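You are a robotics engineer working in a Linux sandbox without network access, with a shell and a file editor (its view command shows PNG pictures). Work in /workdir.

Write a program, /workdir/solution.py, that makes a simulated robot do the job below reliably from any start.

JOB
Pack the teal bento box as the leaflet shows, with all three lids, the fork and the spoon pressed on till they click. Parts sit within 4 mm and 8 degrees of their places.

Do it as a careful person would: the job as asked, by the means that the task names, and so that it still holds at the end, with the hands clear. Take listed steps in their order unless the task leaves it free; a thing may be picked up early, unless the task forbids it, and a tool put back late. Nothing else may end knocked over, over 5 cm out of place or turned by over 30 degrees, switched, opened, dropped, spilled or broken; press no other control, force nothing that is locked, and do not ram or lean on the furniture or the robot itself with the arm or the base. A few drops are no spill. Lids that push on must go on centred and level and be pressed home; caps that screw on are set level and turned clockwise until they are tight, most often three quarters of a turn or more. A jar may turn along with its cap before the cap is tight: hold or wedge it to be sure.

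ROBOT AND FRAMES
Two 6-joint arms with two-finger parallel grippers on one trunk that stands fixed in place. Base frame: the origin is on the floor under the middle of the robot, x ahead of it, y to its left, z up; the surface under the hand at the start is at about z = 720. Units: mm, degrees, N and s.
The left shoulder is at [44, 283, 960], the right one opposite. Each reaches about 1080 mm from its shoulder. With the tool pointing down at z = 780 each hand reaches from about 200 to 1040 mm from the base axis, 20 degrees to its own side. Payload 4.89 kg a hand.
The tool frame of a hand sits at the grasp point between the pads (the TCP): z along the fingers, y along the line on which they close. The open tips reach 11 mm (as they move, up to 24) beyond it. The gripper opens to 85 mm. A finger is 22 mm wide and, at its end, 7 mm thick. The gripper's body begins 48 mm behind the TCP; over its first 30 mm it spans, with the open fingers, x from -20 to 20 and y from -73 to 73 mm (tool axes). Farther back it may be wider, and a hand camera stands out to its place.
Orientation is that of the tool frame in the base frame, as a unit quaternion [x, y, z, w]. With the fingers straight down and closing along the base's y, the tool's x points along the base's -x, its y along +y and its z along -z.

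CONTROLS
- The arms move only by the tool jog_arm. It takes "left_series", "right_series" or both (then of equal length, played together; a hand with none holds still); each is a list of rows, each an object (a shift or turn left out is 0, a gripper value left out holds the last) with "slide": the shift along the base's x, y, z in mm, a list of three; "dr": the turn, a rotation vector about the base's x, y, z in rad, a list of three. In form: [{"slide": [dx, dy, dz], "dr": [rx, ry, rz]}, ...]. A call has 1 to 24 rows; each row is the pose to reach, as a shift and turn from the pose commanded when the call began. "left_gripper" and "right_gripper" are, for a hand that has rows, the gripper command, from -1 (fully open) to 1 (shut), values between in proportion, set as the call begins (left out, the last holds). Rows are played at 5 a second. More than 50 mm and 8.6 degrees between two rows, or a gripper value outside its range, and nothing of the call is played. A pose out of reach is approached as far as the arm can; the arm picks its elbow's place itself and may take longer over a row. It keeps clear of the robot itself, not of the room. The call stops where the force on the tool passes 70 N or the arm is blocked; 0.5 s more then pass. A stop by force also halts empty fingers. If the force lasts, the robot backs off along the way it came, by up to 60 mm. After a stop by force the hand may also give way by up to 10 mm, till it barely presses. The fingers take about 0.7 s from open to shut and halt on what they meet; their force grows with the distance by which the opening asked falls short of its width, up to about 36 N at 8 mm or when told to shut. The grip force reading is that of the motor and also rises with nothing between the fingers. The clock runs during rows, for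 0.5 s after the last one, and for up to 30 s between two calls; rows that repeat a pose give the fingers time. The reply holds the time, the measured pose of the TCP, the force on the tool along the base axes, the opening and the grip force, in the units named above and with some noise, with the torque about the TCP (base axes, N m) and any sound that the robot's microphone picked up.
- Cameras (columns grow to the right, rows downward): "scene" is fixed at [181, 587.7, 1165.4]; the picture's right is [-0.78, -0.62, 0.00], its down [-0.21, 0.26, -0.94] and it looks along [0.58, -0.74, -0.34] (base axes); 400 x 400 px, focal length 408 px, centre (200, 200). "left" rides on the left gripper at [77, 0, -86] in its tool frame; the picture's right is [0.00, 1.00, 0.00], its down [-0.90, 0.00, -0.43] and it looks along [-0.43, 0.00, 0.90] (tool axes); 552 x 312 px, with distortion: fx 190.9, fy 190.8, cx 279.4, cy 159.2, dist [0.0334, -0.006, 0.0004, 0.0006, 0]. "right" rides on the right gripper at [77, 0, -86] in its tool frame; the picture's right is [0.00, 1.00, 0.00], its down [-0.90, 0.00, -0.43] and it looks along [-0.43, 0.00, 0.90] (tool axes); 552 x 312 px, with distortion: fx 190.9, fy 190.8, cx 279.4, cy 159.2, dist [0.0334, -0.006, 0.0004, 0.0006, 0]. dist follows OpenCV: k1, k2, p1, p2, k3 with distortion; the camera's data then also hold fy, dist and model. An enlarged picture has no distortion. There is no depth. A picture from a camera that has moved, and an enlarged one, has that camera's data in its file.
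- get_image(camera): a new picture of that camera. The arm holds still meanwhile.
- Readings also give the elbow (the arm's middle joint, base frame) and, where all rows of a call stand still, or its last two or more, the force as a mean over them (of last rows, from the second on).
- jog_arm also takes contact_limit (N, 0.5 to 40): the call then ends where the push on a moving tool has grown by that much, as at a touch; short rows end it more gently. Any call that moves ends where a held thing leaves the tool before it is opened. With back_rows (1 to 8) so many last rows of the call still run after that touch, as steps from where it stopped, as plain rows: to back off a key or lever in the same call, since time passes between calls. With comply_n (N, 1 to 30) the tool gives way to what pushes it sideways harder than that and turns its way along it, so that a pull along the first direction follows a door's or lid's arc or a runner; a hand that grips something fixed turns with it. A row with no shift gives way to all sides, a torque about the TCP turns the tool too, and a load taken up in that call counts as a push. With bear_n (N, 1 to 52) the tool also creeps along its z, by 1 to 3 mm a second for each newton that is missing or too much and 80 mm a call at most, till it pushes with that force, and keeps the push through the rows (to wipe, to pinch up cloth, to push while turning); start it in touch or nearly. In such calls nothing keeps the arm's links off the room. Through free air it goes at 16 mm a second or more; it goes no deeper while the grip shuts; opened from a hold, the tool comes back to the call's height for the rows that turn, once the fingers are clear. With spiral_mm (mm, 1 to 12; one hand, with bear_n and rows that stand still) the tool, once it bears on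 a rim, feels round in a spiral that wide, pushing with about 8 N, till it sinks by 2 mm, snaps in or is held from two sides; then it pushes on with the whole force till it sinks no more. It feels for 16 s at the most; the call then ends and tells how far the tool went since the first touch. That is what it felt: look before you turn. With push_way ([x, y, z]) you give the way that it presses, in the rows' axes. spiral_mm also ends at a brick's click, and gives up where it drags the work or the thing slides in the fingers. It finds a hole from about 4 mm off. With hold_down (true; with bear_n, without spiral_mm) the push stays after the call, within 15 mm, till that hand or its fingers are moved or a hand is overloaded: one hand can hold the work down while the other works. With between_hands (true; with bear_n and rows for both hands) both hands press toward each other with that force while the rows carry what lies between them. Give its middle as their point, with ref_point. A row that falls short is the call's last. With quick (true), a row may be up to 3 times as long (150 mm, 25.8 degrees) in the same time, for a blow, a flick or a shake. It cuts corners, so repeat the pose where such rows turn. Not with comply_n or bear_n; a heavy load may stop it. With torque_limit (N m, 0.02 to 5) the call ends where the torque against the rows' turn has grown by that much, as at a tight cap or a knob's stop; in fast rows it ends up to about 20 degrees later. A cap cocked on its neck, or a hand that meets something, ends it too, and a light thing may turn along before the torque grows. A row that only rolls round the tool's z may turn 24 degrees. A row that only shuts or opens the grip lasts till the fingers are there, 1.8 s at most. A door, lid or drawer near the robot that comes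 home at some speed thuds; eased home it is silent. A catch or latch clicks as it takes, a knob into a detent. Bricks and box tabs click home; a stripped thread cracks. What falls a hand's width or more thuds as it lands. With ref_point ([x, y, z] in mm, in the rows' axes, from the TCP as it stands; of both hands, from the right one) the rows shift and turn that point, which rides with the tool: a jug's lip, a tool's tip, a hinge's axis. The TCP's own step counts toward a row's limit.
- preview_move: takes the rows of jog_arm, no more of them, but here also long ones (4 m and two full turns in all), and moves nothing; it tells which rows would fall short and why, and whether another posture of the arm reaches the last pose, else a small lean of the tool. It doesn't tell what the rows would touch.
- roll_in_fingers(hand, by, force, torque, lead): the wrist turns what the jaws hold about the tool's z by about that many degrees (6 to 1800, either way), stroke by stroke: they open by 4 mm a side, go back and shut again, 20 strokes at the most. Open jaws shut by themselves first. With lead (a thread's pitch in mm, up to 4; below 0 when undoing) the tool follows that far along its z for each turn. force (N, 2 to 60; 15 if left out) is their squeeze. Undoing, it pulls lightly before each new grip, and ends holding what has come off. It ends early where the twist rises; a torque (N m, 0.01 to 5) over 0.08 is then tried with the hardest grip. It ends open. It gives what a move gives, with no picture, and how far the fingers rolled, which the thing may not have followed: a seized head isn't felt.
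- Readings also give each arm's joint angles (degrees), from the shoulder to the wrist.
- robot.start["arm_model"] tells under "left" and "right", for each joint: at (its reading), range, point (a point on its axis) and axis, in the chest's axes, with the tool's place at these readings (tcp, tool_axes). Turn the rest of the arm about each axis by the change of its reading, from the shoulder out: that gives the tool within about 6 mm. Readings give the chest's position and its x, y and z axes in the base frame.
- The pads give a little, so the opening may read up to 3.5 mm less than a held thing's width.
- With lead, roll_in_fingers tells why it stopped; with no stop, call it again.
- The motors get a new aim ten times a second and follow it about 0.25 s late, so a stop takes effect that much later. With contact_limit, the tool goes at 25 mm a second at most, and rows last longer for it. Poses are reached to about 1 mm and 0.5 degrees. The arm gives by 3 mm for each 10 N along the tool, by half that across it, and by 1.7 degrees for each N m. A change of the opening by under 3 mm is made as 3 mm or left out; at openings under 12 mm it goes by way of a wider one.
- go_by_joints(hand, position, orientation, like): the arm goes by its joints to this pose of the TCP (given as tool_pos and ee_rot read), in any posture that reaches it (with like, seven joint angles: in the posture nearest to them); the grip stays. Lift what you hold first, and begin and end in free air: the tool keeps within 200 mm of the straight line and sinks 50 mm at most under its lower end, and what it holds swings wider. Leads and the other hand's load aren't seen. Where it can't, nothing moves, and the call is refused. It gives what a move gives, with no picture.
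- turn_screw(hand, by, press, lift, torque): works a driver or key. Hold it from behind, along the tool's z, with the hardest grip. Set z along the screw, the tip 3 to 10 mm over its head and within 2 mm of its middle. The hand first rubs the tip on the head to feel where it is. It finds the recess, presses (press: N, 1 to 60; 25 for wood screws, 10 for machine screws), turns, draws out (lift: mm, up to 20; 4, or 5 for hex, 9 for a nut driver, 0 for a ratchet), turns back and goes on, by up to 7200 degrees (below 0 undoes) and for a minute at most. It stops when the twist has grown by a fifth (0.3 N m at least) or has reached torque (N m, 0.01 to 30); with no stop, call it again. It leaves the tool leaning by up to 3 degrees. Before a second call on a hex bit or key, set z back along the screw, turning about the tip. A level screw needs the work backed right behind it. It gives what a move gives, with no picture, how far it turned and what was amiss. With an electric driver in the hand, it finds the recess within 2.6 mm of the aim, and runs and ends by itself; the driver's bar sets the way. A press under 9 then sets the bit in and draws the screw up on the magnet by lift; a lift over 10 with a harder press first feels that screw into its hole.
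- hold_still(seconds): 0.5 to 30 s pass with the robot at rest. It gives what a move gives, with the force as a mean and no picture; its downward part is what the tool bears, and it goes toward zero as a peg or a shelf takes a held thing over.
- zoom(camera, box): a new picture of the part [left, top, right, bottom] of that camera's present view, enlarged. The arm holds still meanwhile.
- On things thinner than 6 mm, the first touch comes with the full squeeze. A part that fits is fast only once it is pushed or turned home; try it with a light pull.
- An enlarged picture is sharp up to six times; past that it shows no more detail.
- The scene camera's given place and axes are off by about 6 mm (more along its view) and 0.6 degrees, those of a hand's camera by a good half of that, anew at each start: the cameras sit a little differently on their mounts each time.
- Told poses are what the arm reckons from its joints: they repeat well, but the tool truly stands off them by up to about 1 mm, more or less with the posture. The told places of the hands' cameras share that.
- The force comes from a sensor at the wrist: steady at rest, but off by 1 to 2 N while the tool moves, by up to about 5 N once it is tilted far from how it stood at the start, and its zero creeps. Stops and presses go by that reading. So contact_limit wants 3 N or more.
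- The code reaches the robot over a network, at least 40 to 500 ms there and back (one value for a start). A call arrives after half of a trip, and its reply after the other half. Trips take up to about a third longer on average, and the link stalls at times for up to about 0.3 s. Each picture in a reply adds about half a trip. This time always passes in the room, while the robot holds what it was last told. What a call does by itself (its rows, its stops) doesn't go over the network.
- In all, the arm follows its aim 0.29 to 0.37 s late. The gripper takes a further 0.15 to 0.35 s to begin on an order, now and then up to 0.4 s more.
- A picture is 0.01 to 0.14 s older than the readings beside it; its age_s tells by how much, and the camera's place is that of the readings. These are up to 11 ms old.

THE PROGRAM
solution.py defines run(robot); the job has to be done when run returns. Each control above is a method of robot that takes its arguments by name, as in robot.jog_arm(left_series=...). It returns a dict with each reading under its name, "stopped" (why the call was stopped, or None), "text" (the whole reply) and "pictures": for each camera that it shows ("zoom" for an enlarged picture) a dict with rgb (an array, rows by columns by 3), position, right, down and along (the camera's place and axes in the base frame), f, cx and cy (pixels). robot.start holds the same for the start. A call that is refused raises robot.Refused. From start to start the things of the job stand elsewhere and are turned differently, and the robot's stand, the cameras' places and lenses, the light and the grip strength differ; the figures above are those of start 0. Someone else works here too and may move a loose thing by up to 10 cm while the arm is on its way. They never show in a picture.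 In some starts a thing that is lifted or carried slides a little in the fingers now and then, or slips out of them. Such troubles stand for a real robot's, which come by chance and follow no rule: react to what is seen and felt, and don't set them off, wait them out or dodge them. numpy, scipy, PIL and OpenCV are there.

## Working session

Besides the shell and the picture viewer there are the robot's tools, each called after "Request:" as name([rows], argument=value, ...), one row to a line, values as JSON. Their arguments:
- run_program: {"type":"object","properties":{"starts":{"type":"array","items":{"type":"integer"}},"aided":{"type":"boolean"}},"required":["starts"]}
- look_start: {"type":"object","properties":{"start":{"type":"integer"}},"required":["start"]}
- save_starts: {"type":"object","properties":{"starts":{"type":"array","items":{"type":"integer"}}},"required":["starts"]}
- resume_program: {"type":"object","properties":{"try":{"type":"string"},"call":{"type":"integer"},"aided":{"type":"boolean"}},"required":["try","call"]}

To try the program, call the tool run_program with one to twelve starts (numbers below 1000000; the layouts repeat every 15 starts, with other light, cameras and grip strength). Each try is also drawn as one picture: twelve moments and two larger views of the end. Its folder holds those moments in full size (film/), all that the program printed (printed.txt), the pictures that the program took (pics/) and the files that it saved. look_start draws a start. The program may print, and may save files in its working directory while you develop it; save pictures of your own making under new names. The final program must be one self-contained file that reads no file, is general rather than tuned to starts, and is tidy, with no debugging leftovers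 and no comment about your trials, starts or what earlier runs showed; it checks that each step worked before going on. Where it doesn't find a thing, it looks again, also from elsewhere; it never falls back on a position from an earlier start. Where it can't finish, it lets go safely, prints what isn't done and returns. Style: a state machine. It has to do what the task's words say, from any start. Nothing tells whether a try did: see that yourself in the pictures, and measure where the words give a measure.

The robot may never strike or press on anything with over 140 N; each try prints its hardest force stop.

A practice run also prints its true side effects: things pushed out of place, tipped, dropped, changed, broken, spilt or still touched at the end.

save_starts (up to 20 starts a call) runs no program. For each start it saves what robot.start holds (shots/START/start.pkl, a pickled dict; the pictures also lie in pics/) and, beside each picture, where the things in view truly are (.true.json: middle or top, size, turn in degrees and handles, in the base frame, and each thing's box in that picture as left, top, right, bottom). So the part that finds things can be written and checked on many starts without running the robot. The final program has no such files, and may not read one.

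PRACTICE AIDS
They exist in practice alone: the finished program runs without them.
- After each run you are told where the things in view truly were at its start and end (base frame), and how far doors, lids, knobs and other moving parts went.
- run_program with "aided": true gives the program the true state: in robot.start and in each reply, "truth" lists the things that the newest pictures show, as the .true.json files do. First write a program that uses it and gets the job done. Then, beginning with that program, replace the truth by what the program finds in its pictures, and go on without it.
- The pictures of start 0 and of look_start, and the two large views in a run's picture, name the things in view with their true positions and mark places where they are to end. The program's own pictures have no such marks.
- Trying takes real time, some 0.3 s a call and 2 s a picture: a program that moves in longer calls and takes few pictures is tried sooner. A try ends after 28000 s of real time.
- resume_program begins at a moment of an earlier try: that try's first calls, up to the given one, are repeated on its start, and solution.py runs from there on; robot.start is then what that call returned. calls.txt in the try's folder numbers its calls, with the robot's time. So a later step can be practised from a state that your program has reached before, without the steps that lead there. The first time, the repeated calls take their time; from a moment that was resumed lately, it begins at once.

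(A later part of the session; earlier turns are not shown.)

Request:
run_program(starts=[400,401,402,403,404,405,406,407,408,409,410,411])

```text
start 400: the program ran to its end; ended at 1237 s after 584 calls; force stops 0; side effects: none; picture: runs/035_start400/film.png
truly, at the start (base frame, mm): green box divider middle [867.0, 365.0, 747.0], turned -90.0 degrees; green box divider middle [867.0, 330.0, 747.0], turned -90.0 degrees; tofu spread pot middle [969.0, 266.0, 743.0], turned -18.0 degrees; pepper spread pot middle [923.0, 178.0, 743.0], turned 37.0 degrees; green broccoli cup middle [756.0, 205.0, 747.0], turned -81.0 degrees; yellow carrot cup middle [847.0, 210.0, 747.0], turned 176.0 degrees; pinwheel wrap middle [752.0, 354.0, 742.0], turned -110.0 degrees; red food pick middle [655.0, 292.0, 735.0], turned 77.0 degrees; pinwheel wrap middle [631.0, -93.0, 739.0], turned 61.0 degrees; red food pick middle [705.0, -117.0, 735.0], turned -25.0 degrees; blue ice pack middle [834.0, -209.0, 738.0], turned 173.0 degrees; purple pot lid middle [643.0, 45.0, 734.0], turned 20.0 degrees; purple pot lid middle [647.0, 147.0, 734.0], turned 46.0 degrees; green bento lid middle [942.0, -378.0, 745.0], turned -159.0 degrees; orange lunch fork middle [747.0, -306.0, 741.0], turned -90.0 degrees; pink lunch spoon middle [687.0, -306.0, 741.0], turned -90.0 degrees
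truly, at the end (base frame, mm): green box divider middle [851.0, 7.0, 751.0], turned -90.0 degrees; green box divider middle [851.0, -67.0, 751.0], turned -90.0 degrees; tofu spread pot middle [814.0, -105.0, 747.0], turned -32.0 degrees; green broccoli cup middle [812.0, -30.0, 751.0], turned -40.0 degrees; pinwheel wrap middle [812.0, 45.0, 746.0], turned -166.0 degrees; red food pick middle [888.0, 45.0, 755.0], turned 104.0 degrees; pinwheel wrap middle [887.0, 44.0, 746.0], turned 151.0 degrees; red food pick middle [812.0, 45.0, 755.0], turned 74.0 degrees; blue ice pack middle [899.0, -30.0, 791.0], turned 90.0 degrees; purple pot lid middle [887.0, -104.0, 760.0], turned 140.0 degrees; purple pot lid middle [814.0, -105.0, 760.0], turned 32.0 degrees; green bento lid middle [849.0, -30.0, 789.0], turned -90.0 degrees; orange lunch fork middle [817.0, -32.0, 791.0], turned -90.0 degrees; pink lunch spoon middle [785.0, -31.0, 791.0], turned -90.0 degrees; black sign middle [668.0, -615.0, 762.0], turned -90.0 degrees; sign foot middle [667.0, -615.0, 731.0], turned -90.0 degrees
Trouble: stopped in row 8 (right hand): the held thing left the tool; the commanded pose is now the measured one
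Trouble: stopped in row 4 (left hand): the held thing left the tool; the commanded pose is now the measured one
The box is packed.

start 401: the program ran to its end; ended at 933 s after 456 calls; force stops 0; side effects: none; picture: runs/035_start401/film.png
truly, at the start (base frame, mm): green box divider middle [917.0, 315.0, 747.0], turned -90.0 degrees; green box divider middle [917.0, 280.0, 747.0], turned -90.0 degrees; tofu spread pot middle [1004.0, 158.0, 743.0], turned 121.0 degrees; pepper spread pot middle [886.0, 100.0, 743.0], turned 19.0 degrees; green broccoli cup middle [909.0, 228.0, 747.0], turned 92.0 degrees; yellow carrot cup middle [738.0, 244.0, 747.0], turned -11.0 degrees; pinwheel wrap middle [811.0, 173.0, 742.0], turned 2.0 degrees; red food pick middle [774.0, 302.0, 735.0], turned -114.0 degrees; pinwheel wrap middle [678.0, -38.0, 738.0], turned 98.0 degrees; red food pick middle [836.0, -220.0, 735.0], turned -162.0 degrees; blue ice pack middle [723.0, -140.0, 738.0], turned 17.0 degrees; purple pot lid middle [737.0, 165.0, 734.0], turned 90.0 degrees; purple pot lid middle [747.0, 36.0, 734.0], turned -61.0 degrees; green bento lid middle [929.0, -360.0, 746.0], turned -90.0 degrees; orange lunch fork middle [797.0, -356.0, 741.0], turned -90.0 degrees; pink lunch spoon middle [737.0, -356.0, 741.0], turned -90.0 degrees
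truly, at the end (base frame, mm): green box divider middle [898.0, -117.0, 751.0], turned -90.0 degrees; green box divider middle [899.0, -43.0, 751.0], turned -90.0 degrees; tofu spread pot middle [862.0, -154.0, 747.0], turned 29.0 degrees; pepper spread pot middle [936.0, -155.0, 747.0], turned -42.0 degrees; green broccoli cup middle [861.0, -79.0, 751.0], turned 23.0 degrees; yellow carrot cup middle [935.0, -80.0, 751.0], turned -7.0 degrees; pinwheel wrap middle [861.0, -4.0, 746.0], turned -48.0 degrees; red food pick middle [933.0, -6.0, 755.0], turned 76.0 degrees; pinwheel wrap middle [934.0, -6.0, 746.0], turned -34.0 degrees; blue ice pack middle [947.0, -80.0, 791.0], turned -90.0 degrees; purple pot lid middle [936.0, -155.0, 760.0], turned -58.0 degrees; purple pot lid middle [862.0, -154.0, 760.0], turned 173.0 degrees; green bento lid middle [898.0, -80.0, 789.0], turned -90.0 degrees; orange lunch fork middle [866.0, -81.0, 791.0], turned -90.0 degrees; pink lunch spoon middle [834.0, -81.0, 791.0], turned -90.0 degrees; black sign middle [718.0, -665.0, 762.0], turned -90.0 degrees
The box is packed.

start 402: the program ran to its end; ended at 1899 s after 911 calls; force stops 0; side effects: bento wrap1 on the floor; picture: runs/035_start402/film.png
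truly, at the start (base frame, mm): green box divider middle [817.0, 365.0, 747.0], turned -90.0 degrees; green box divider middle [817.0, 330.0, 747.0], turned -90.0 degrees; tofu spread pot middle [910.0, 241.0, 743.0], turned 163.0 degrees; pepper spread pot middle [877.0, 165.0, 743.0], turned -90.0 degrees; green broccoli cup middle [837.0, 266.0, 747.0], turned -8.0 degrees; yellow carrot cup middle [728.0, 152.0, 747.0], turned -179.0 degrees; pinwheel wrap middle [708.0, 274.0, 742.0], turned 127.0 degrees; red food pick middle [782.0, 190.0, 735.0], turned 89.0 degrees; pinwheel wrap middle [598.0, 24.0, 742.0], turned 26.0 degrees; red food pick middle [696.0, -130.0, 735.0], turned -179.0 degrees; blue ice pack middle [605.0, -126.0, 738.0], turned 82.0 degrees; purple pot lid middle [666.0, 371.0, 734.0], turned 32.0 degrees; purple pot lid middle [590.0, 135.0, 734.0], turned 24.0 degrees; green bento lid middle [829.0, -310.0, 746.0], turned -90.0 degrees; orange lunch fork middle [697.0, -306.0, 741.0], turned -90.0 degrees; pink lunch spoon middle [637.0, -306.0, 741.0], turned -90.0 degrees
truly, at the end (base frame, mm): green box divider middle [798.0, 7.0, 751.0], turned -90.0 degrees; green box divider middle [798.0, -67.0, 751.0], turned -90.0 degrees; tofu spread pot middle [761.0, -106.0, 747.0], turned 162.0 degrees; pepper spread pot middle [835.0, -105.0, 747.0], turned -127.0 degrees; green broccoli cup middle [760.0, -30.0, 751.0], turned 42.0 degrees; yellow carrot cup middle [834.0, -29.0, 751.0], turned -163.0 degrees; pinwheel wrap middle [708.0, 274.0, 742.0], turned 127.0 degrees; red food pick middle [782.0, 192.0, 735.0], turned 89.0 degrees; pinwheel wrap middle [762.0, 343.0, 13.0], turned 57.0 degrees; red food pick middle [694.0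, -130.0, 735.0], turned -179.0 degrees; blue ice pack middle [605.0, -126.0, 738.0], turned 82.0 degrees; purple pot lid middle [761.0, -106.0, 760.0], turned 61.0 degrees; purple pot lid middle [835.0, -105.0, 760.0], turned 154.0 degrees; green bento lid middle [829.0, -310.0, 746.0], turned -90.0 degrees; orange lunch fork middle [697.0, -306.0, 741.0], turned -90.0 degrees; pink lunch spoon middle [637.0, -306.0, 741.0], turned -90.0 degrees
Trouble: the wrap did not enter its seat
Trouble: the wrap is no longer in the hand
Not done: back wrap, front wrap, back wrap's pick, front wrap's pick, big lid, ice pack, fork, spoon

start 403: the program ran to its end; ended at 1334 s after 652 calls; force stops 0; side effects: none; picture: runs/035_start403/film.png
truly, at the start (base frame, mm): green box divider middle [817.0, 265.0, 747.0], turned -90.0 degrees; green box divider middle [817.0, 230.0, 747.0], turned -90.0 degrees; tofu spread pot middle [931.0, 179.0, 740.0], turned -85.0 degrees; pepper spread pot middle [909.0, 61.0, 743.0], turned -84.0 degrees; green broccoli cup middle [797.0, 160.0, 747.0], turned -90.0 degrees; yellow carrot cup middle [619.0, 29.0, 747.0], turned -144.0 degrees; pinwheel wrap middle [723.0, 190.0, 742.0], turned -79.0 degrees; pinwheel wrap middle [703.0, 252.0, 742.0], turned 103.0 degrees; red food pick middle [584.0, 178.0, 726.0], turned -1.0 degrees; blue ice pack middle [636.0, -212.0, 738.0], turned -46.0 degrees; purple pot lid middle [645.0, 175.0, 734.0], turned 107.0 degrees; purple pot lid middle [717.0, 43.0, 734.0], turned 162.0 degrees; green bento lid middle [822.0, -467.0, 746.0], turned 83.0 degrees; orange lunch fork middle [697.0, -406.0, 741.0], turned -90.0 degrees; pink lunch spoon middle [637.0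, -406.0, 741.0], turned -90.0 degrees; white prep board middle [757.0, -130.0, 736.0], turned -90.0 degrees
truly, at the end (base frame, mm): green box divider middle [799.0, -166.0, 751.0], turned -90.0 degrees; green box divider middle [797.0, -92.0, 751.0], turned 90.0 degrees; tofu spread pot middle [762.0, -205.0, 747.0], turned -168.0 degrees; pepper spread pot middle [836.0, -204.0, 747.0], turned -143.0 degrees; green broccoli cup middle [761.0, -130.0, 751.0], turned -127.0 degrees; yellow carrot cup middle [834.0, -129.0, 751.0], turned 149.0 degrees; pinwheel wrap middle [834.0, -54.0, 746.0], turned -93.0 degrees; pinwheel wrap middle [761.0, -54.0, 746.0], turned 110.0 degrees; red food pick middle [761.0, -54.0, 755.0], turned 134.0 degrees; blue ice pack middle [847.0, -128.0, 790.0], turned 90.0 degrees; purple pot lid middle [836.0, -204.0, 760.0], turned -67.0 degrees; purple pot lid middle [762.0, -205.0, 760.0], turned 137.0 degrees; green bento lid middle [798.0, -129.0, 788.0], turned -90.0 degrees; orange lunch fork middle [766.0, -130.0, 790.0], turned -90.0 degrees; pink lunch spoon middle [734.0, -130.0, 790.0], turned -90.0 degrees; red pusher middle [692.0, 440.0, 763.0], turned -90.0 degrees
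Trouble: the divider did not enter its seat
Trouble: the fingers did not get hold of the divider
Trouble: stopped in row 9 (left hand): the held thing left the tool; the commanded pose is now the measured one
Trouble: stopped in row 5 (left hand): the held thing left the tool; the commanded pose is now the measured one
The box is packed.

start 404: the program ran to its end; ended at 775 s after 414 calls; force stops 0; side effects: none; picture: runs/035_start404/film.png
truly, at the start (base frame, mm): green box divider middle [817.0, 415.0, 747.0], turned -90.0 degrees; green box divider middle [817.0, 380.0, 747.0], turned -90.0 degrees; tofu spread pot middle [939.0, 293.0, 739.0], turned -23.0 degrees; pepper spread pot middle [877.0, 215.0, 743.0], turned -90.0 degrees; green broccoli cup middle [797.0, 310.0, 747.0], turned -90.0 degrees; yellow carrot cup middle [797.0, 215.0, 747.0], turned -90.0 degrees; pinwheel wrap middle [717.0, 310.0, 742.0], turned -90.0 degrees; pinwheel wrap middle [704.0, 224.0, 742.0], turned -30.0 degrees; red food pick middle [565.0, 86.0, 726.0], turned -169.0 degrees; blue ice pack middle [604.0, -73.0, 738.0], turned -44.0 degrees; purple pot lid middle [650.0, 343.0, 734.0], turned -103.0 degrees; purple pot lid middle [615.0, 207.0, 734.0], turned 37.0 degrees; green bento lid middle [829.0, -260.0, 746.0], turned -90.0 degrees; orange lunch fork middle [697.0, -256.0, 741.0], turned -90.0 degrees; pink lunch spoon middle [637.0, -256.0, 741.0], turned -90.0 degrees; white prep board middle [757.0, 20.0, 736.0], turned -90.0 degrees
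truly, at the end (base frame, mm): green box divider middle [798.0, 56.0, 751.0], turned -90.0 degrees; green box divider middle [799.0, -18.0, 751.0], turned -90.0 degrees; tofu spread pot middle [762.0, -56.0, 747.0], turned -91.0 degrees; pepper spread pot middle [835.0, -55.0, 747.0], turned -144.0 degrees; green broccoli cup middle [761.0, 20.0, 751.0], turned -151.0 degrees; yellow carrot cup middle [834.0, 19.0, 751.0], turned -128.0 degrees; pinwheel wrap middle [761.0, 94.0, 746.0], turned -44.0 degrees; pinwheel wrap middle [833.0, 95.0, 746.0], turned -79.0 degrees; red food pick middle [833.0, 95.0, 755.0], turned -144.0 degrees; blue ice pack middle [848.0, 19.0, 791.0], turned -90.0 degrees; purple pot lid middle [835.0, -55.0, 760.0], turned -151.0 degrees; purple pot lid middle [762.0, -56.0, 760.0], turned 29.0 degrees; green bento lid middle [798.0, 20.0, 789.0], turned -90.0 degrees; orange lunch fork middle [766.0, 19.0, 791.0], turned -90.0 degrees; pink lunch spoon middle [734.0, 19.0, 791.0], turned -90.0 degrees; black sign middle [618.0, -565.0, 762.0], turned -90.0 degrees
The box is packed.

start 405: the program ran to its end; ended at 1078 s after 493 calls; force stops 0; side effects: none; picture: runs/035_start405/film.png
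truly, at the start (base frame, mm): green box divider middle [817.0, 215.0, 747.0], turned -90.0 degrees; green box divider middle [817.0, 180.0, 747.0], turned -90.0 degrees; tofu spread pot middle [937.0, 151.0, 739.0], turned 167.0 degrees; pepper spread pot middle [895.0, 61.0, 743.0], turned -179.0 degrees; green broccoli cup middle [699.0, 211.0, 747.0], turned -168.0 degrees; yellow carrot cup middle [817.0, -12.0, 747.0], turned -21.0 degrees; pinwheel wrap middle [652.0, 137.0, 742.0], turned 86.0 degrees; red food pick middle [606.0, -187.0, 735.0], turned 97.0 degrees; pinwheel wrap middle [631.0, 55.0, 742.0], turned 63.0 degrees; red food pick middle [699.0, 17.0, 735.0], turned 34.0 degrees; blue ice pack middle [664.0, -265.0, 738.0], turned -104.0 degrees; purple pot lid middle [795.0, 101.0, 734.0], turned -39.0 degrees; purple pot lid middle [622.0, -41.0, 734.0], turned -10.0 degrees; green bento lid middle [825.0, -448.0, 746.0], turned 83.0 degrees; orange lunch fork middle [697.0, -456.0, 741.0], turned -90.0 degrees; pink lunch spoon middle [637.0, -456.0, 741.0], turned -90.0 degrees
truly, at the end (base frame, mm): green box divider middle [799.0, -143.0, 751.0], turned -90.0 degrees; green box divider middle [799.0, -217.0, 751.0], turned -90.0 degrees; tofu spread pot middle [761.0, -256.0, 747.0], turned 122.0 degrees; pepper spread pot middle [836.0, -255.0, 747.0], turned 106.0 degrees; green broccoli cup middle [760.0, -179.0, 751.0], turned -52.0 degrees; yellow carrot cup middle [834.0, -179.0, 751.0], turned -5.0 degrees; pinwheel wrap middle [760.0, -104.0, 746.0], turned 49.0 degrees; red food pick middle [760.0, -104.0, 755.0], turned 72.0 degrees; pinwheel wrap middle [834.0, -105.0, 746.0], turned -14.0 degrees; red food pick middle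 [834.0, -105.0, 755.0], turned 78.0 degrees; blue ice pack middle [846.0, -180.0, 791.0], turned -90.0 degrees; purple pot lid middle [761.0, -256.0, 760.0], turned -132.0 degrees; purple pot lid middle [836.0, -255.0, 760.0], turned -177.0 degrees; green bento lid middle [798.0, -180.0, 789.0], turned -90.0 degrees; orange lunch fork middle [766.0, -181.0, 791.0], turned -90.0 degrees; pink lunch spoon middle [734.0, -181.0, 791.0], turned -91.0 degrees
Trouble: the fingers did not get hold of the wrap
The box is packed.

start 406: the program ran to its end; ended at 4107 s after 1741 calls; force stops 0; side effects: none; picture: runs/035_start406/film.png
truly, at the start (base frame, mm): green box divider middle [867.0, 265.0, 747.0], turned -90.0 degrees; green box divider middle [867.0, 230.0, 747.0], turned -90.0 degrees; tofu spread pot middle [986.0, 177.0, 739.0], turned 94.0 degrees; pepper spread pot middle [936.0, 46.0, 743.0], turned 36.0 degrees; green broccoli cup middle [863.0, 158.0, 747.0], turned -81.0 degrees; yellow carrot cup middle [664.0, 218.0, 747.0], turned -14.0 degrees; pinwheel wrap middle [652.0, -99.0, 742.0], turned 2.0 degrees; red food pick middle [769.0, 103.0, 735.0], turned 91.0 degrees; pinwheel wrap middle [822.0, 83.0, 742.0], turned 77.0 degrees; red food pick middle [835.0, 37.0, 735.0], turned -84.0 degrees; blue ice pack middle [674.0, -224.0, 738.0], turned 32.0 degrees; purple pot lid middle [744.0, 191.0, 734.0], turned 78.0 degrees; purple pot lid middle [650.0, 43.0, 734.0], turned 167.0 degrees; green bento lid middle [901.0, -454.0, 746.0], turned -88.0 degrees; orange lunch fork middle [747.0, -406.0, 741.0], turned -90.0 degrees; pink lunch spoon middle [687.0, -406.0, 741.0], turned -90.0 degrees
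truly, at the end (base frame, mm): green box divider middle [848.0, -166.0, 751.0], turned -90.0 degrees; green box divider middle [849.0, -92.0, 751.0], turned -90.0 degrees; tofu spread pot middle [813.0, -205.0, 747.0], turned 117.0 degrees; pepper spread pot middle [887.0, -205.0, 747.0], turned -42.0 degrees; green broccoli cup middle [810.0, -130.0, 751.0], turned -136.0 degrees; yellow carrot cup middle [884.0, -130.0, 751.0], turned -10.0 degrees; pinwheel wrap middle [884.0, -54.0, 746.0], turned 48.0 degrees; red food pick middle [718.0, 18.0, 735.0], turned -40.0 degrees; pinwheel wrap middle [811.0, -55.0, 746.0], turned 76.0 degrees; red food pick middle [883.0, -55.0, 755.0], turned -162.0 degrees; blue ice pack middle [674.0, -224.0, 738.0], turned 32.0 degrees; purple pot lid middle [813.0, -205.0, 760.0], turned -27.0 degrees; purple pot lid middle [887.0, -205.0, 760.0], turned 84.0 degrees; green bento lid middle [902.0, -455.0, 746.0], turned -88.0 degrees; orange lunch fork middle [747.0, -406.0, 741.0], turned -90.0 degrees; pink lunch spoon middle [687.0, -406.0, 741.0], turned -90.0 degrees
thing on its way down
Trouble: the pick met something on its way down
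Trouble: the pick met something on its way down
Trouble: the pick met something on its way down
Trouble: the pick met something on its way down
Trouble: the pick met something on its way down
Trouble: the pick met something on its way down
Trouble: the pick met something on its way down
Trouble: the pick met something on its way down
Trouble: the pick met something on its way down
Trouble: the pick met something on its way down
Trouble: the pick met something on its way down
Trouble: the pick met something on its way down
Trouble: the pick met something on its way down
Trouble: the pick met something on its way down
Trouble: the pick met something on its way down
Trouble: the pick met something on its way down
Trouble: the pick met something on its way down
Trouble: the pick met something on its way down
Trouble: the pick met something on its way down
Trouble: the pick met something on its way down
Trouble: the pick met something on its way down
Trouble: the pick met something on its way down
Trouble: the pick met something on its way down
Trouble: the pick met something on its way down
Trouble: the pick met something on its way down
Trouble: the pick met something on its way down
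Trouble: the pick met something on its way down
Trouble: the pick met something on its way down
Trouble: the pick met something on its way down
Trouble: the pick met something on its way down
Trouble: the pick met something on its way down
Trouble: the pick met something on its way down
Trouble: the pick met something on its way down
Trouble: the pick met something on its way down
Trouble: the pick met something on its way down
Trouble: the pick met something on its way down
Trouble: the pick met something on its way down
Trouble: the pick met something on its way down
Trouble: the pick met something on its way down
Trouble: the pick met something on its way down
Trouble: the pick met something on its way down
Trouble: the pick met something on its way down
Trouble: the pick met something on its way down
Trouble: the pick met something on its way down
Trouble: the pick met something on its way down
Trouble: the pick met something on its way down
Trouble: the pick met something on its way down
Trouble: the pick met something on its way down
Trouble: the pick met something on its way down
Trouble: the pick met something on its way down
Not done: back wrap's pick, front wrap's pick, big lid, ice pack, fork, spoon

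start 407: the program ran to its end; ended at 1037 s after 514 calls; force stops 0; side effects: none; picture: runs/035_start407/film.png
truly, at the start (base frame, mm): green box divider middle [817.0, 365.0, 747.0], turned -90.0 degrees; green box divider middle [817.0, 330.0, 747.0], turned -90.0 degrees; tofu spread pot middle [714.0, 245.0, 743.0], turned -101.0 degrees; pepper spread pot middle [909.0, 161.0, 743.0], turned -14.0 degrees; green broccoli cup middle [835.0, 238.0, 747.0], turned -147.0 degrees; yellow carrot cup middle [797.0, 165.0, 747.0], turned -90.0 degrees; pinwheel wrap middle [611.0, 295.0, 742.0], turned -12.0 degrees; red food pick middle [706.0, 318.0, 735.0], turned 95.0 degrees; pinwheel wrap middle [706.0, 128.0, 742.0], turned -155.0 degrees; red food pick middle [778.0, -164.0, 735.0], turned 107.0 degrees; blue ice pack middle [607.0, -122.0, 738.0], turned 71.0 degrees; purple pot lid middle [914.0, 252.0, 734.0], turned 177.0 degrees; purple pot lid middle [609.0, 108.0, 734.0], turned 92.0 degrees; green bento lid middle [848.0, -373.0, 746.0], turned 95.0 degrees; orange lunch fork middle [697.0, -306.0, 741.0], turned -90.0 degrees; pink lunch spoon middle [637.0, -306.0, 741.0], turned -90.0 degrees
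truly, at the end (base frame, mm): green box divider middle [798.0, 6.0, 751.0], turned -90.0 degrees; green box divider middle [800.0, -68.0, 751.0], turned -89.0 degrees; tofu spread pot middle [763.0, -106.0, 747.0], turned -43.0 degrees; pepper spread pot middle [838.0, -106.0, 747.0], turned -81.0 degrees; green broccoli cup middle [761.0, -32.0, 751.0], turned -80.0 degrees; yellow carrot cup middle [835.0, -30.0, 751.0], turned -135.0 degrees; pinwheel wrap middle [835.0, 43.0, 746.0], turned -123.0 degrees; red food pick middle [835.0, 43.0, 755.0], turned 93.0 degrees; pinwheel wrap middle [762.0, 44.0, 746.0], turned -153.0 degrees; blue ice pack middle [848.0, -30.0, 790.0], turned 91.0 degrees; purple pot lid middle [763.0, -106.0, 760.0], turned -75.0 degrees; purple pot lid middle [838.0, -106.0, 760.0], turned 92.0 degrees; green bento lid middle [799.0, -31.0, 788.0], turned -89.0 degrees; orange lunch fork middle [767.0, -32.0, 790.0], turned -89.0 degrees; pink lunch spoon middle [735.0, -33.0, 790.0], turned -90.0 degrees; black sign middle [618.0, -615.0, 762.0], turned -90.0 degrees
Trouble: stopped in row 11 (left hand): the held thing left the tool; the commanded pose is now the measured one
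The box is packed.

start 408: the program ran to its end; ended at 1489 s after 737 calls; force stops 0; side effects: bento top0 on the floor; picture: runs/035_start408/film.png
truly, at the start (base frame, mm): green box divider middle [817.0, 315.0, 747.0], turned -90.0 degrees; green box divider middle [817.0, 280.0, 747.0], turned -90.0 degrees; tofu spread pot middle [935.0, 203.0, 739.0], turned 64.0 degrees; pepper spread pot middle [877.0, 115.0, 743.0], turned -90.0 degrees; green broccoli cup middle [790.0, 229.0, 747.0], turned -61.0 degrees; yellow carrot cup middle [653.0, 279.0, 747.0], turned 172.0 degrees; pinwheel wrap middle [708.0, 134.0, 742.0], turned 92.0 degrees; red food pick middle [817.0, 121.0, 735.0], turned -127.0 degrees; pinwheel wrap middle [581.0, 254.0, 739.0], turned 21.0 degrees; red food pick middle [790.0, 61.0, 735.0], turned 173.0 degrees; blue ice pack middle [614.0, -195.0, 738.0], turned 57.0 degrees; purple pot lid middle [586.0, -45.0, 732.0], turned -91.0 degrees; purple pot lid middle [616.0, 93.0, 734.0], turned -103.0 degrees; green bento lid middle [829.0, -360.0, 746.0], turned -90.0 degrees; orange lunch fork middle [697.0, -356.0, 741.0], turned -90.0 degrees; pink lunch spoon middle [637.0, -356.0, 741.0], turned -90.0 degrees
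truly, at the end (base frame, mm): green box divider middle [798.0, -43.0, 751.0], turned -90.0 degrees; green box divider middle [798.0, -117.0, 751.0], turned -90.0 degrees; tofu spread pot middle [760.0, -155.0, 747.0], turned -3.0 degrees; pepper spread pot middle [835.0, -156.0, 747.0], turned -126.0 degrees; green broccoli cup middle [790.0, 229.0, 747.0], turned -61.0 degrees; yellow carrot cup middle [653.0, 279.0, 747.0], turned 172.0 degrees; pinwheel wrap middle [708.0, 134.0, 742.0], turned 92.0 degrees; red food pick middle [818.0, 122.0, 735.0], turned -127.0 degrees; pinwheel wrap middle [581.0, 254.0, 739.0], turned 21.0 degrees; red food pick middle [788.0, 61.0, 735.0], turned 173.0 degrees; blue ice pack middle [614.0, -195.0, 738.0], turned 57.0 degrees; purple pot lid middle [431.0, -583.0, 5.0], turned -58.0 degrees; purple pot lid middle [835.0, -156.0, 760.0], turned -114.0 degrees; green bento lid middle [829.0, -360.0, 746.0], turned -90.0 degrees; orange lunch fork middle [697.0, -356.0, 741.0], turned -90.0 degrees; pink lunch spoon middle [637.0, -356.0, 741.0], turned -90.0 degrees
Trouble: the pot lid did not enter its seat
Trouble: stopped in row 1 (right hand): the held thing left the tool; the commanded pose is now the measured one
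Not done: tofu pot's lid, carrot cup, broccoli cup, back wrap, front wrap, back wrap's pick, front wrap's pick, big lid, ice pack, fork, spoon

start 409: the program ran to its end; ended at 957 s after 480 calls; force stops 0; side effects: none; picture: runs/035_start409/film.png
truly, at the start (base frame, mm): green box divider middle [867.0, 365.0, 747.0], turned -90.0 degrees; green box divider middle [867.0, 330.0, 747.0], turned -90.0 degrees; tofu spread pot middle [741.0, 289.0, 743.0], turned -5.0 degrees; pepper spread pot middle [944.0, 221.0, 743.0], turned 32.0 degrees; green broccoli cup middle [860.0, 250.0, 747.0], turned 16.0 degrees; yellow carrot cup middle [847.0, 165.0, 747.0], turned -90.0 degrees; pinwheel wrap middle [652.0, 268.0, 742.0], turned -55.0 degrees; red food pick middle [729.0, 54.0, 735.0], turned 175.0 degrees; pinwheel wrap middle [777.0, 141.0, 742.0], turned -127.0 degrees; red food pick middle [647.0, -156.0, 735.0], turned -92.0 degrees; blue ice pack middle [627.0, -31.0, 735.0], turned -95.0 degrees; purple pot lid middle [731.0, 365.0, 734.0], turned -25.0 degrees; purple pot lid middle [663.0, 113.0, 734.0], turned 123.0 degrees; green bento lid middle [879.0, -310.0, 746.0], turned -90.0 degrees; orange lunch fork middle [747.0, -306.0, 741.0], turned -90.0 degrees; pink lunch spoon middle [687.0, -306.0, 741.0], turned -90.0 degrees
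truly, at the end (base frame, mm): green box divider middle [849.0, 6.0, 751.0], turned -90.0 degrees; green box divider middle [848.0, -68.0, 751.0], turned -90.0 degrees; tofu spread pot middle [812.0, -106.0, 747.0], turned -47.0 degrees; pepper spread pot middle [886.0, -106.0, 747.0], turned -30.0 degrees; green broccoli cup middle [811.0, -30.0, 751.0], turned -38.0 degrees; yellow carrot cup middle [884.0, -30.0, 751.0], turned -119.0 degrees; pinwheel wrap middle [886.0, 44.0, 746.0], turned -101.0 degrees; red food pick middle [810.0, 45.0, 755.0], turned 98.0 degrees; pinwheel wrap middle [811.0, 45.0, 746.0], turned -73.0 degrees; blue ice pack middle [897.0, -30.0, 791.0], turned -90.0 degrees; purple pot lid middle [812.0, -106.0, 760.0], turned -92.0 degrees; purple pot lid middle [886.0, -106.0, 760.0], turned -140.0 degrees; green bento lid middle [848.0, -30.0, 789.0], turned -90.0 degrees; orange lunch fork middle [816.0, -31.0, 791.0], turned -90.0 degrees; pink lunch spoon middle [784.0, -32.0, 791.0], turned -90.0 degrees; black sign middle [668.0, -615.0, 762.0], turned -90.0 degrees
Trouble: stopped in row 7 (right hand): the held thing left the tool; the commanded pose is now the measured one
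The box is packed.

start 410: the program ran to its end; ended at 1626 s after 873 calls; force stops 0; side effects: none; picture: runs/035_start410/film.png
truly, at the start (base frame, mm): green box divider middle [917.0, 315.0, 747.0], turned -90.0 degrees; green box divider middle [917.0, 280.0, 747.0], turned -90.0 degrees; tofu spread pot middle [1016.0, 196.0, 743.0], turned 151.0 degrees; pepper spread pot middle [977.0, 115.0, 743.0], turned -90.0 degrees; green broccoli cup middle [923.0, 202.0, 747.0], turned 116.0 degrees; yellow carrot cup middle [862.0, 88.0, 747.0], turned -123.0 degrees; pinwheel wrap middle [725.0, 266.0, 742.0], turned -12.0 degrees; red food pick middle [808.0, 98.0, 735.0], turned -87.0 degrees; pinwheel wrap middle [697.0, -41.0, 742.0], turned 25.0 degrees; red food pick middle [781.0, -110.0, 735.0], turned -2.0 degrees; blue ice pack middle [716.0, -160.0, 738.0], turned 173.0 degrees; purple pot lid middle [801.0, 224.0, 734.0], turned 3.0 degrees; purple pot lid middle [759.0, 40.0, 734.0], turned 152.0 degrees; green bento lid middle [929.0, -360.0, 746.0], turned -90.0 degrees; orange lunch fork middle [797.0, -356.0, 741.0], turned -90.0 degrees; pink lunch spoon middle [737.0, -356.0, 741.0], turned -90.0 degrees
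truly, at the end (base frame, mm): green box divider middle [898.0, -42.0, 751.0], turned -90.0 degrees; green box divider middle [899.0, -117.0, 751.0], turned -90.0 degrees; tofu spread pot middle [862.0, -155.0, 747.0], turned 143.0 degrees; pepper spread pot middle [936.0, -154.0, 747.0], turned -52.0 degrees; green broccoli cup middle [861.0, -80.0, 751.0], turned 61.0 degrees; yellow carrot cup middle [934.0, -80.0, 751.0], turned -122.0 degrees; pinwheel wrap middle [934.0, -6.0, 746.0], turned -7.0 degrees; red food pick middle [934.0, -6.0, 755.0], turned 70.0 degrees; pinwheel wrap middle [860.0, -5.0, 746.0], turned 62.0 degrees; red food pick middle [860.0, -5.0, 755.0], turned 76.0 degrees; blue ice pack middle [716.0, -160.0, 738.0], turned 173.0 degrees; purple pot lid middle [862.0, -155.0, 760.0], turned 8.0 degrees; purple pot lid middle [936.0, -154.0, 760.0], turned 147.0 degrees; green bento lid middle [929.0, -360.0, 746.0], turned -90.0 degrees; orange lunch fork middle [797.0, -356.0, 741.0], turned -90.0 degrees; pink lunch spoon middle [737.0, -356.0, 741.0], turned -90.0 degrees
Not done: front wrap's pick, big lid, ice pack, fork, spoon

start 411: the program ran to its end; ended at 1122 s after 501 calls; force stops 0; side effects: none; picture: runs/035_start411/film.png
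truly, at the start (base frame, mm): green box divider middle [917.0, 215.0, 747.0], turned -90.0 degrees; green box divider middle [917.0, 180.0, 747.0], turned -90.0 degrees; tofu spread pot middle [675.0, 141.0, 739.0], turned -138.0 degrees; pepper spread pot middle [817.0, -4.0, 743.0], turned 139.0 degrees; green broccoli cup middle [882.0, 75.0, 747.0], turned -76.0 degrees; yellow carrot cup middle [763.0, 193.0, 747.0], turned 20.0 degrees; pinwheel wrap middle [893.0, -12.0, 742.0], turned -22.0 degrees; red food pick middle [919.0, -321.0, 735.0], turned 115.0 degrees; pinwheel wrap middle [702.0, -138.0, 742.0], turned -95.0 degrees; red food pick middle [753.0, 102.0, 735.0], turned 10.0 degrees; blue ice pack middle [746.0, -270.0, 738.0], turned -54.0 degrees; purple pot lid middle [998.0, 39.0, 734.0], turned 92.0 degrees; purple pot lid middle [678.0, -23.0, 731.0], turned -84.0 degrees; green bento lid middle [924.0, -518.0, 746.0], turned -99.0 degrees; orange lunch fork middle [797.0, -456.0, 741.0], turned -90.0 degrees; pink lunch spoon middle [737.0, -456.0, 741.0], turned -90.0 degrees
truly, at the end (base frame, mm): green box divider middle [898.0, -142.0, 751.0], turned -90.0 degrees; green box divider middle [898.0, -216.0, 751.0], turned -90.0 degrees; tofu spread pot middle [862.0, -255.0, 747.0], turned 143.0 degrees; pepper spread pot middle [936.0, -254.0, 747.0], turned 177.0 degrees; green broccoli cup middle [860.0, -180.0, 751.0], turned 25.0 degrees; yellow carrot cup middle [935.0, -179.0, 751.0], turned -69.0 degrees; pinwheel wrap middle [934.0, -105.0, 746.0], turned 34.0 degrees; pinwheel wrap middle [860.0, -104.0, 746.0], turned -49.0 degrees; red food pick middle [934.0, -105.0, 755.0], turned 105.0 degrees; blue ice pack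 middle [947.0, -179.0, 791.0], turned 90.0 degrees; purple pot lid middle [862.0, -255.0, 760.0], turned 84.0 degrees; purple pot lid middle [936.0, -254.0, 760.0], turned 54.0 degrees; green bento lid middle [898.0, -179.0, 789.0], turned -90.0 degrees; orange lunch fork middle [866.0, -180.0, 791.0], turned -90.0 degrees; pink lunch spoon middle [834.0, -180.0, 791.0], turned -90.0 degrees
Trouble: stopped in row 14 (right hand): the held thing left the tool; the commanded pose is now the measured one
The box is packed.
```

```bash
cd /workdir; ls runs/035_start402 | head; ls runs/035_start402/pics | wc -l; head -5 runs/035_start402/calls.txt | cut -c1-400; cat dev/dbg.py | head -80
```

```text
calls.txt
film
film.png
pics
printed.txt
solution.py
744
1 2.0 s jog_arm
2 5.2 s jog_arm
3 8.8 s jog_arm
4 9.0 s zoom
5 11.8 s jog_arm


# ---- development only ----
import pickle as _pk, re as _re, time as _time
_shots=[]; _fits=[]; _log=open('log.txt','w'); _S={}
def _p(*a):
    print('%4d'%_S['r'].n,*a,file=_log,flush=True)
_picture=Hand.picture
class _Spy:
    def __init__(s,r): s._r=r; s.start=r.start; s.Refused=r.Refused; s.last=r.start; s.n=0; s.truth={}; _S['r']=s
    def __getattr__(s,k):
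        f=getattr(s._r,k)
        def g(**kw):
            s.last=r=f(**kw); s.n+=1
            if k=='zoom' and 'heard' in r['text']: _p('   ZOOM heard',[l for l in r['text'].split('\n') if 'heard' in l])
            if k!='zoom':
                h='left' if 'left_series' in kw else 'right'
                extra=[l for l in r['text'].split('\n') if l and not _re.match(r'(t:|left_|right_|chest|truth|\w+ joints allow)',l)]
                if extra or 'contact_limit' in kw or 'bear_n' in kw or (_S.get('state') in ('grasp','release','hand_over') and len(kw.get(h+'_series',()))==4):
                    _p('    ',h[0],{a:b for a,b in kw.items() if 'series' not in a and 'gripper' not in a},np.array(r[h+'_tool_pos']),'F',np.array(r[h+'_contact_force']),'w',r[h+'_grip_width'],r[h+'_grasp_force'],_re.sub(r'\(\w+ hand\)|; the commanded pose is now the measured one|the force on the tool changed by as much as was asked|: ; the commanded pose now lies.*got|; the commanded pose now lies.*got','',' | '.join(extra))[:300])
            return r
        return g
def _pic(self,*b):
    v=_picture(self,*b); p=dict(self.robot.last['pictures']['zoom'])
    p['jpg']=cv2.imencode('.png',np.asarray(p.pop('rgb')))[1]
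    v.no=len(_shots)
    _shots.append(dict(p=p,pos=v.tool[:3,3].copy(),mount=self.mount.copy(),white=self.white,w=self.width,hand=self.name,call=self.robot.n,truth=self.robot.last.get('truth'),state=_S.get('state')))
    return v
Hand.picture=_pic
_kinds={k:v for k,v in list(globals().items()) if isinstance(v,Kind)}
def _oname(o): return next((k for k,v in _kinds.items() if v.outline is o),'BOX')
def _desc(a,b):
    return '%s rot %s'%(b[:3,3]-a[:3,3],np.degrees(turn_between(a,b)))
_fit=fit
def fit(outline,pose,views,spread,reach,*a,**k):
    r=_fit(outline,pose,views,spread,reach,*a,**k)
    if _S.get('state') not in ('survey','seek_box') or (outline is BOX and _S.get('state')=='survey'):
        _fits.append(dict(kind=_oname(outline),start=pose,pose=r.pose,views=[v.no for v in views],match=r.match,state=_S.get('state'),step=_S.get('step')))
        if _S.get('deep',0)==0: _p('     fit#%d'%(len(_fits)-1),_oname(outline),[v.no for v in views],'m %.2f sh %.2f'%(r.match,r.shown),r.pose[:3,3],'lean %.1f'%lean(r.pose),'d',_desc(pose,r.pose))
    return r
def _quiet(name):
    f=globals()[name]
    def g(*a,**k):
        n=len(_fits); _S['deep']=1
        try: r=f(*a,**k)
        finally: _S['deep']=0
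        F=_fits[n:]; i=next((j for j,x in enumerate(F) if x['match']==r.match and (name!='measure' or x['pose'] is r.pose)),0)
        if F and not _S.get('mute'): _p('     fit#%d'%(n+i),name,F[i]['views'],'m',' '.join(('*' if j==i else '')+'%.0f'%(100*x['match']) for j,x in enumerate(F)),'sh %.2f'%r.shown,F[i]['pose'][:3,3],'lean %.1f'%lean(F[i]['pose']),'d',_desc(a[1] if name=='measure' else F[0]['start'],F[i]['pose']))
        return r
    globals()[name]=g
_quiet('measure'); _quiet('measure_held')
def _mute(name):
    f=globals()[name]
    def g(*a,**k):
        _S['deep']=1
        try: return f(*a,**k)
        finally: _S['deep']=0
    globals()[name]=g
_mute('measure_box'); _mute('still_there')
_search=search_pose; _searches=[]
def _kn(kind): return next(k for k,v in _kinds.items() if v is kind)
def search_pose(kind,spot,views,terrain,levels,hints):
    P=_S['packer']; _searches.append(dict(kind=_kn(kind),spot=spot,views=[v.no for v in views],board=P.hand.board,box=P.box,levels=levels,call=P.robot.n,hints=hints,
        others=[(_kn(t.kind),t.pose) for t in P.things if t is not P.thing and not t.vague]))
    _S['mute']=1
    try: r=_search(kind,spot,views,terrain,levels,hints)
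    finally: _S['mute']=0
    _p('     search#%d'%(len(_searches)-1),[v.no for v in views],r and 'm %.2f fit#%d'%(r.match,next(i for i,f in enumerate(_fits) if f['pose'] is r.pose)))
    return r
_bel=believable
def believable(kind,found,views,terrain):
    r=_bel(kind,found,views,terrain); s=colour_share(kind,found.pose,views,terrain)
    if not r or s<0.5 or found.match<0.55: _p('     believable',kind.name,r,'m %.2f share %.2f'%(found.match,s))
    return r
_states=[]
def _wrap(name):
    f=getattr(Packer,name)
    def g(self):
        _S['state']=name; _S['packer']=self; _S['step']=self.step.name if self.step else ''; t=_time.process_time()
        if name not in('choose','judge','plan'): _p(name)
```

View /workdir/runs/035_start406/film.png

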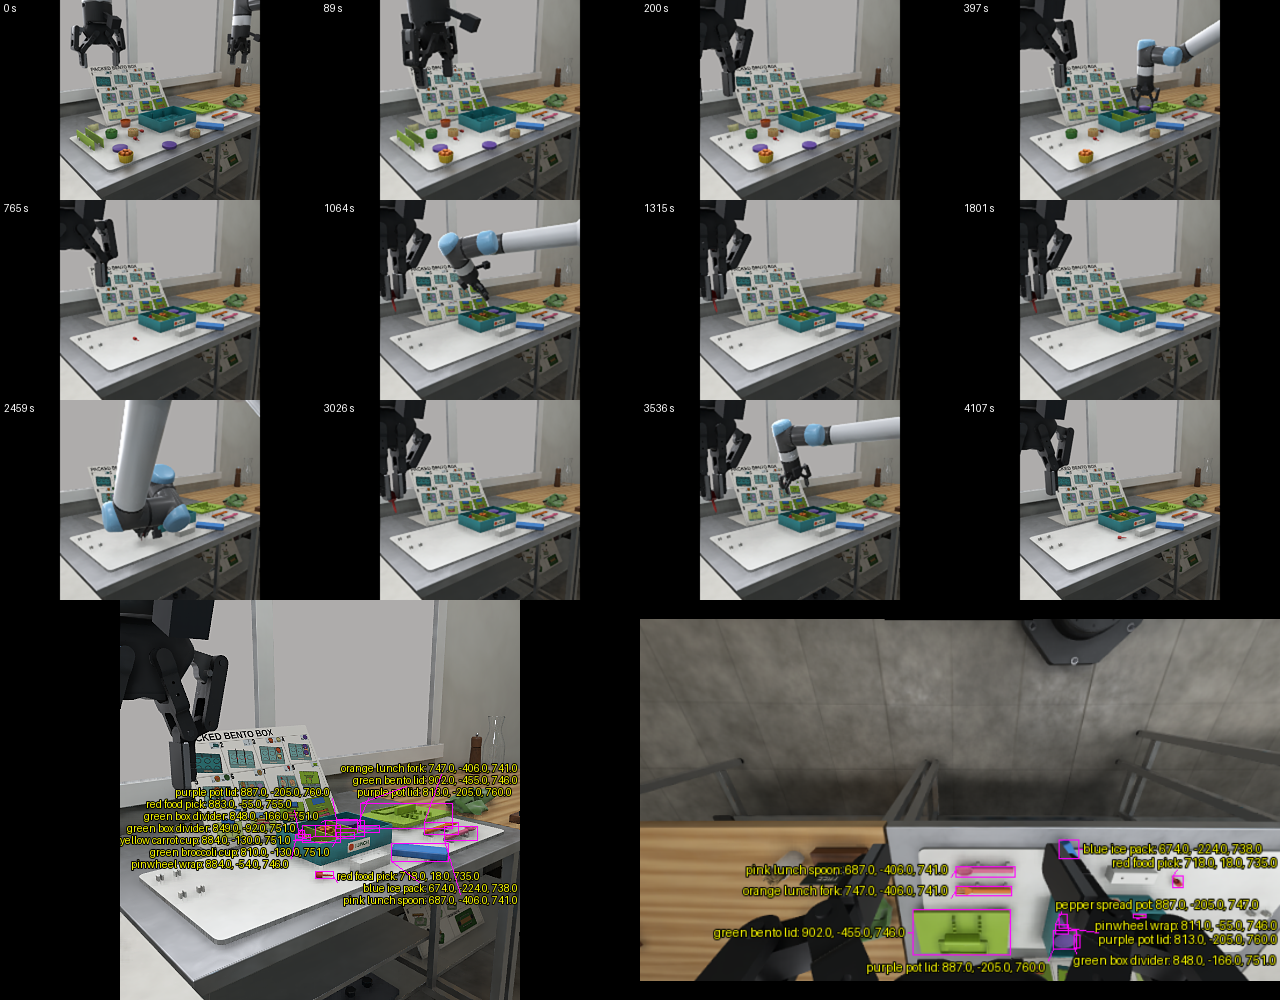

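```bash
cd /workdir && ls runs/035_start410/pics | head -4; ls runs/035_start410/pics | tail -2; cat runs/035_start410/pics/$(ls runs/035_start410/pics | grep json | sed -n 5p) | tr -d ' \n' | cut -c1-700; echo; head -c 600 runs/035_start406/printed.txt; sed -n 80,140p dev/dbg.py | cut -c1-220; ls dev
```

```text
000_left.json
000_left.png
000_right.json
000_right.png
934_zoom.json
934_zoom.png
{"position":[807.3,-83.4,1019.5],"right":[0.4725,0.8647,0.1704],"down":[0.8132,-0.5023,0.2939],"along":[0.3397,-0.0003,-0.9405],"f":355.3,"cx":275.2,"cy":146.6,"age_s":0.029}

Trouble: the fingers did not get hold of the pick
Trouble: the pick met something on its way down
Trouble: the pick met something on its way down
Trouble: the pick met something on its way down
Trouble: the pick met something on its way down
Trouble: the pick met something on its way down
Trouble: the pick met something on its way down
Trouble: the pick met something on its way down
Trouble: the pick met something on its way down
Trouble: the pick met something on its way down
Trouble: the pick met something on its way down
Trouble: the pick met something on its way down
Trouble: the pick met         if name not in('choose','judge','plan'): _p(name)
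        if name in('choose','survey'): _states.append(dict(call=self.robot.n,name=name,board=self.hand.board,box=self.box,shot=len(_shots),things=[(_kn(t.kind),t.pose,t.vague,t.packed) for t in self.things]))
        try: nxt=f(self)
        except Exception as e:
            _p('  !!',repr(e)); raise
        finally:
            if _time.process_time()-t>4: _p('  cpu %.0fs'%(_time.process_time()-t))
        if name in('plan','make_room') and nxt in(self.sight,self.grasp):
            m=self.move; _p('=====',self.step.name,'try',self.step.tries,'LR'[m.side<0],'cost %.1f'%m.cost,'staged'*m.staged,('PASS w%.0f%s'%(m.onward.width,'s'*m.onward.staged) if m.onward else ''),'w',m.width,'room %.1
        if name=='survey': _p('  found',[(t.kind.name[:6],*t.middle.round().astype(int).tolist()) for t in self.things if not t.packed and (t.vague or self.surveys==1)])
        if name=='calibrate_cameras':
            for h in self.hands.values(): _p(h.name,h.mount[:3],np.degrees(h.mount[3:6]),100*h.mount[6:],h.board[:3,3],heading(h.board))
        
        if name=='make_room' and nxt==self.push: m=self.move; _p('  PUSH',self.thing.kind.name,'LR'[m.side<0],'cost %.1f'%m.cost,'way',(m.place-self.thing.pose)[:3,3],'from',self.thing.middle,'tilt %.0f'%lean(self.thing.
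        if nxt==self.slide_box: m=self.move; _p('  SLIDE','LR'[m.side<0],'cost %.1f'%m.cost,'way',(m.place-self.box_top().pose)[:3,3],'at',m.grasp[:3,3])
        if name=='release': _p('  left at',_desc(self.move.place,self.thing.pose))
        if name=='judge': _p('  judged',self.thing.kind.name,np.array(self.errors_of(self.thing,self.step)) if self.thing.kind is self.step.kind else '',self.thing.packed,'->',nxt.__name__)
        if name=='examine':
            th=self.thing; T=[t for t in self.robot.last.get('truth') or _shots[-1]['truth'] or [] if 'centre' in t]; T=sorted(T,key=lambda t:np.linalg.norm(t['centre']-th.middle)+100*(th.kind.name.split()[-1] not in t['
            _p('  examined',th.kind.name,nxt.__name__,th.middle,'lean %.0f'%lean(th.pose),'TRUE',*([T[0].get(k) for k in('name','centre','tilt','yaw')] if T else ''))
        if name in('make_room','put_aside','recover'): _p('  ->',nxt and nxt.__name__,self.thing and self.thing.kind.name)
        if name in('inspect','realign'): _p('  box',_desc(self.hand.board,self.box))
        if name=='inspect': _p('  undone',[s.name for s in self.steps if s.thing is None][:3])
        if _S.get('stop') and _S['stop'](self,name): return None
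        return nxt
    g.__name__=name; setattr(Packer,name,g)
for _n in ('seek_box calibrate_cameras survey choose sight grasp carry set_down release press check recover finish inspect make_room put_aside examine judge hand_over realign plan push slide_box').split():
    if hasattr(Packer,_n): _wrap(_n)
_run=run
def run(robot):
    np.set_printoptions(precision=1,suppress=True,linewidth=200)
    _S['r']=spy=_Spy(robot); import os; _p(os.getcwd())
    try: _run(spy)
    finally: _pk.dump(_shots,open('shots.pkl','wb')); _pk.dump(_fits,open('fits.pkl','wb')); _pk.dump(_searches,open('searches.pkl','wb')); _pk.dump(_states,open('states.pkl','wb')); _log.close()
audit.py
build.sh
colors.py
dbg.py
ed.py
final_035.py
final_before_wrap.py
g1.py
g2.py
g3.py
g4.py
g5.py
g6.py
g7.py
g8.py
h0.py
h1.py
leaf.py
leaf2.py
lg.sh
lib.py
m1.py
m2.py
m3.py
m4.py
m5.py
m6.py
mont.py
ortho.py
src_019
src_020
src_023
src_024
src_025
src_026
src_027
src_028
src_029
src_030
src_031
src_034
src_035
t1.py
t10.py
t11.py
t12.py
t13.py
t14.py
t15.py
t16.py
t17.py
t2.py
t3.py
t4.py
t5.py
t6.py
t7.py
t8.py
t9.py
tilts.py
vf.py
x_drop.py
x_grip.py
x_leaf.py
x_stop.py
```

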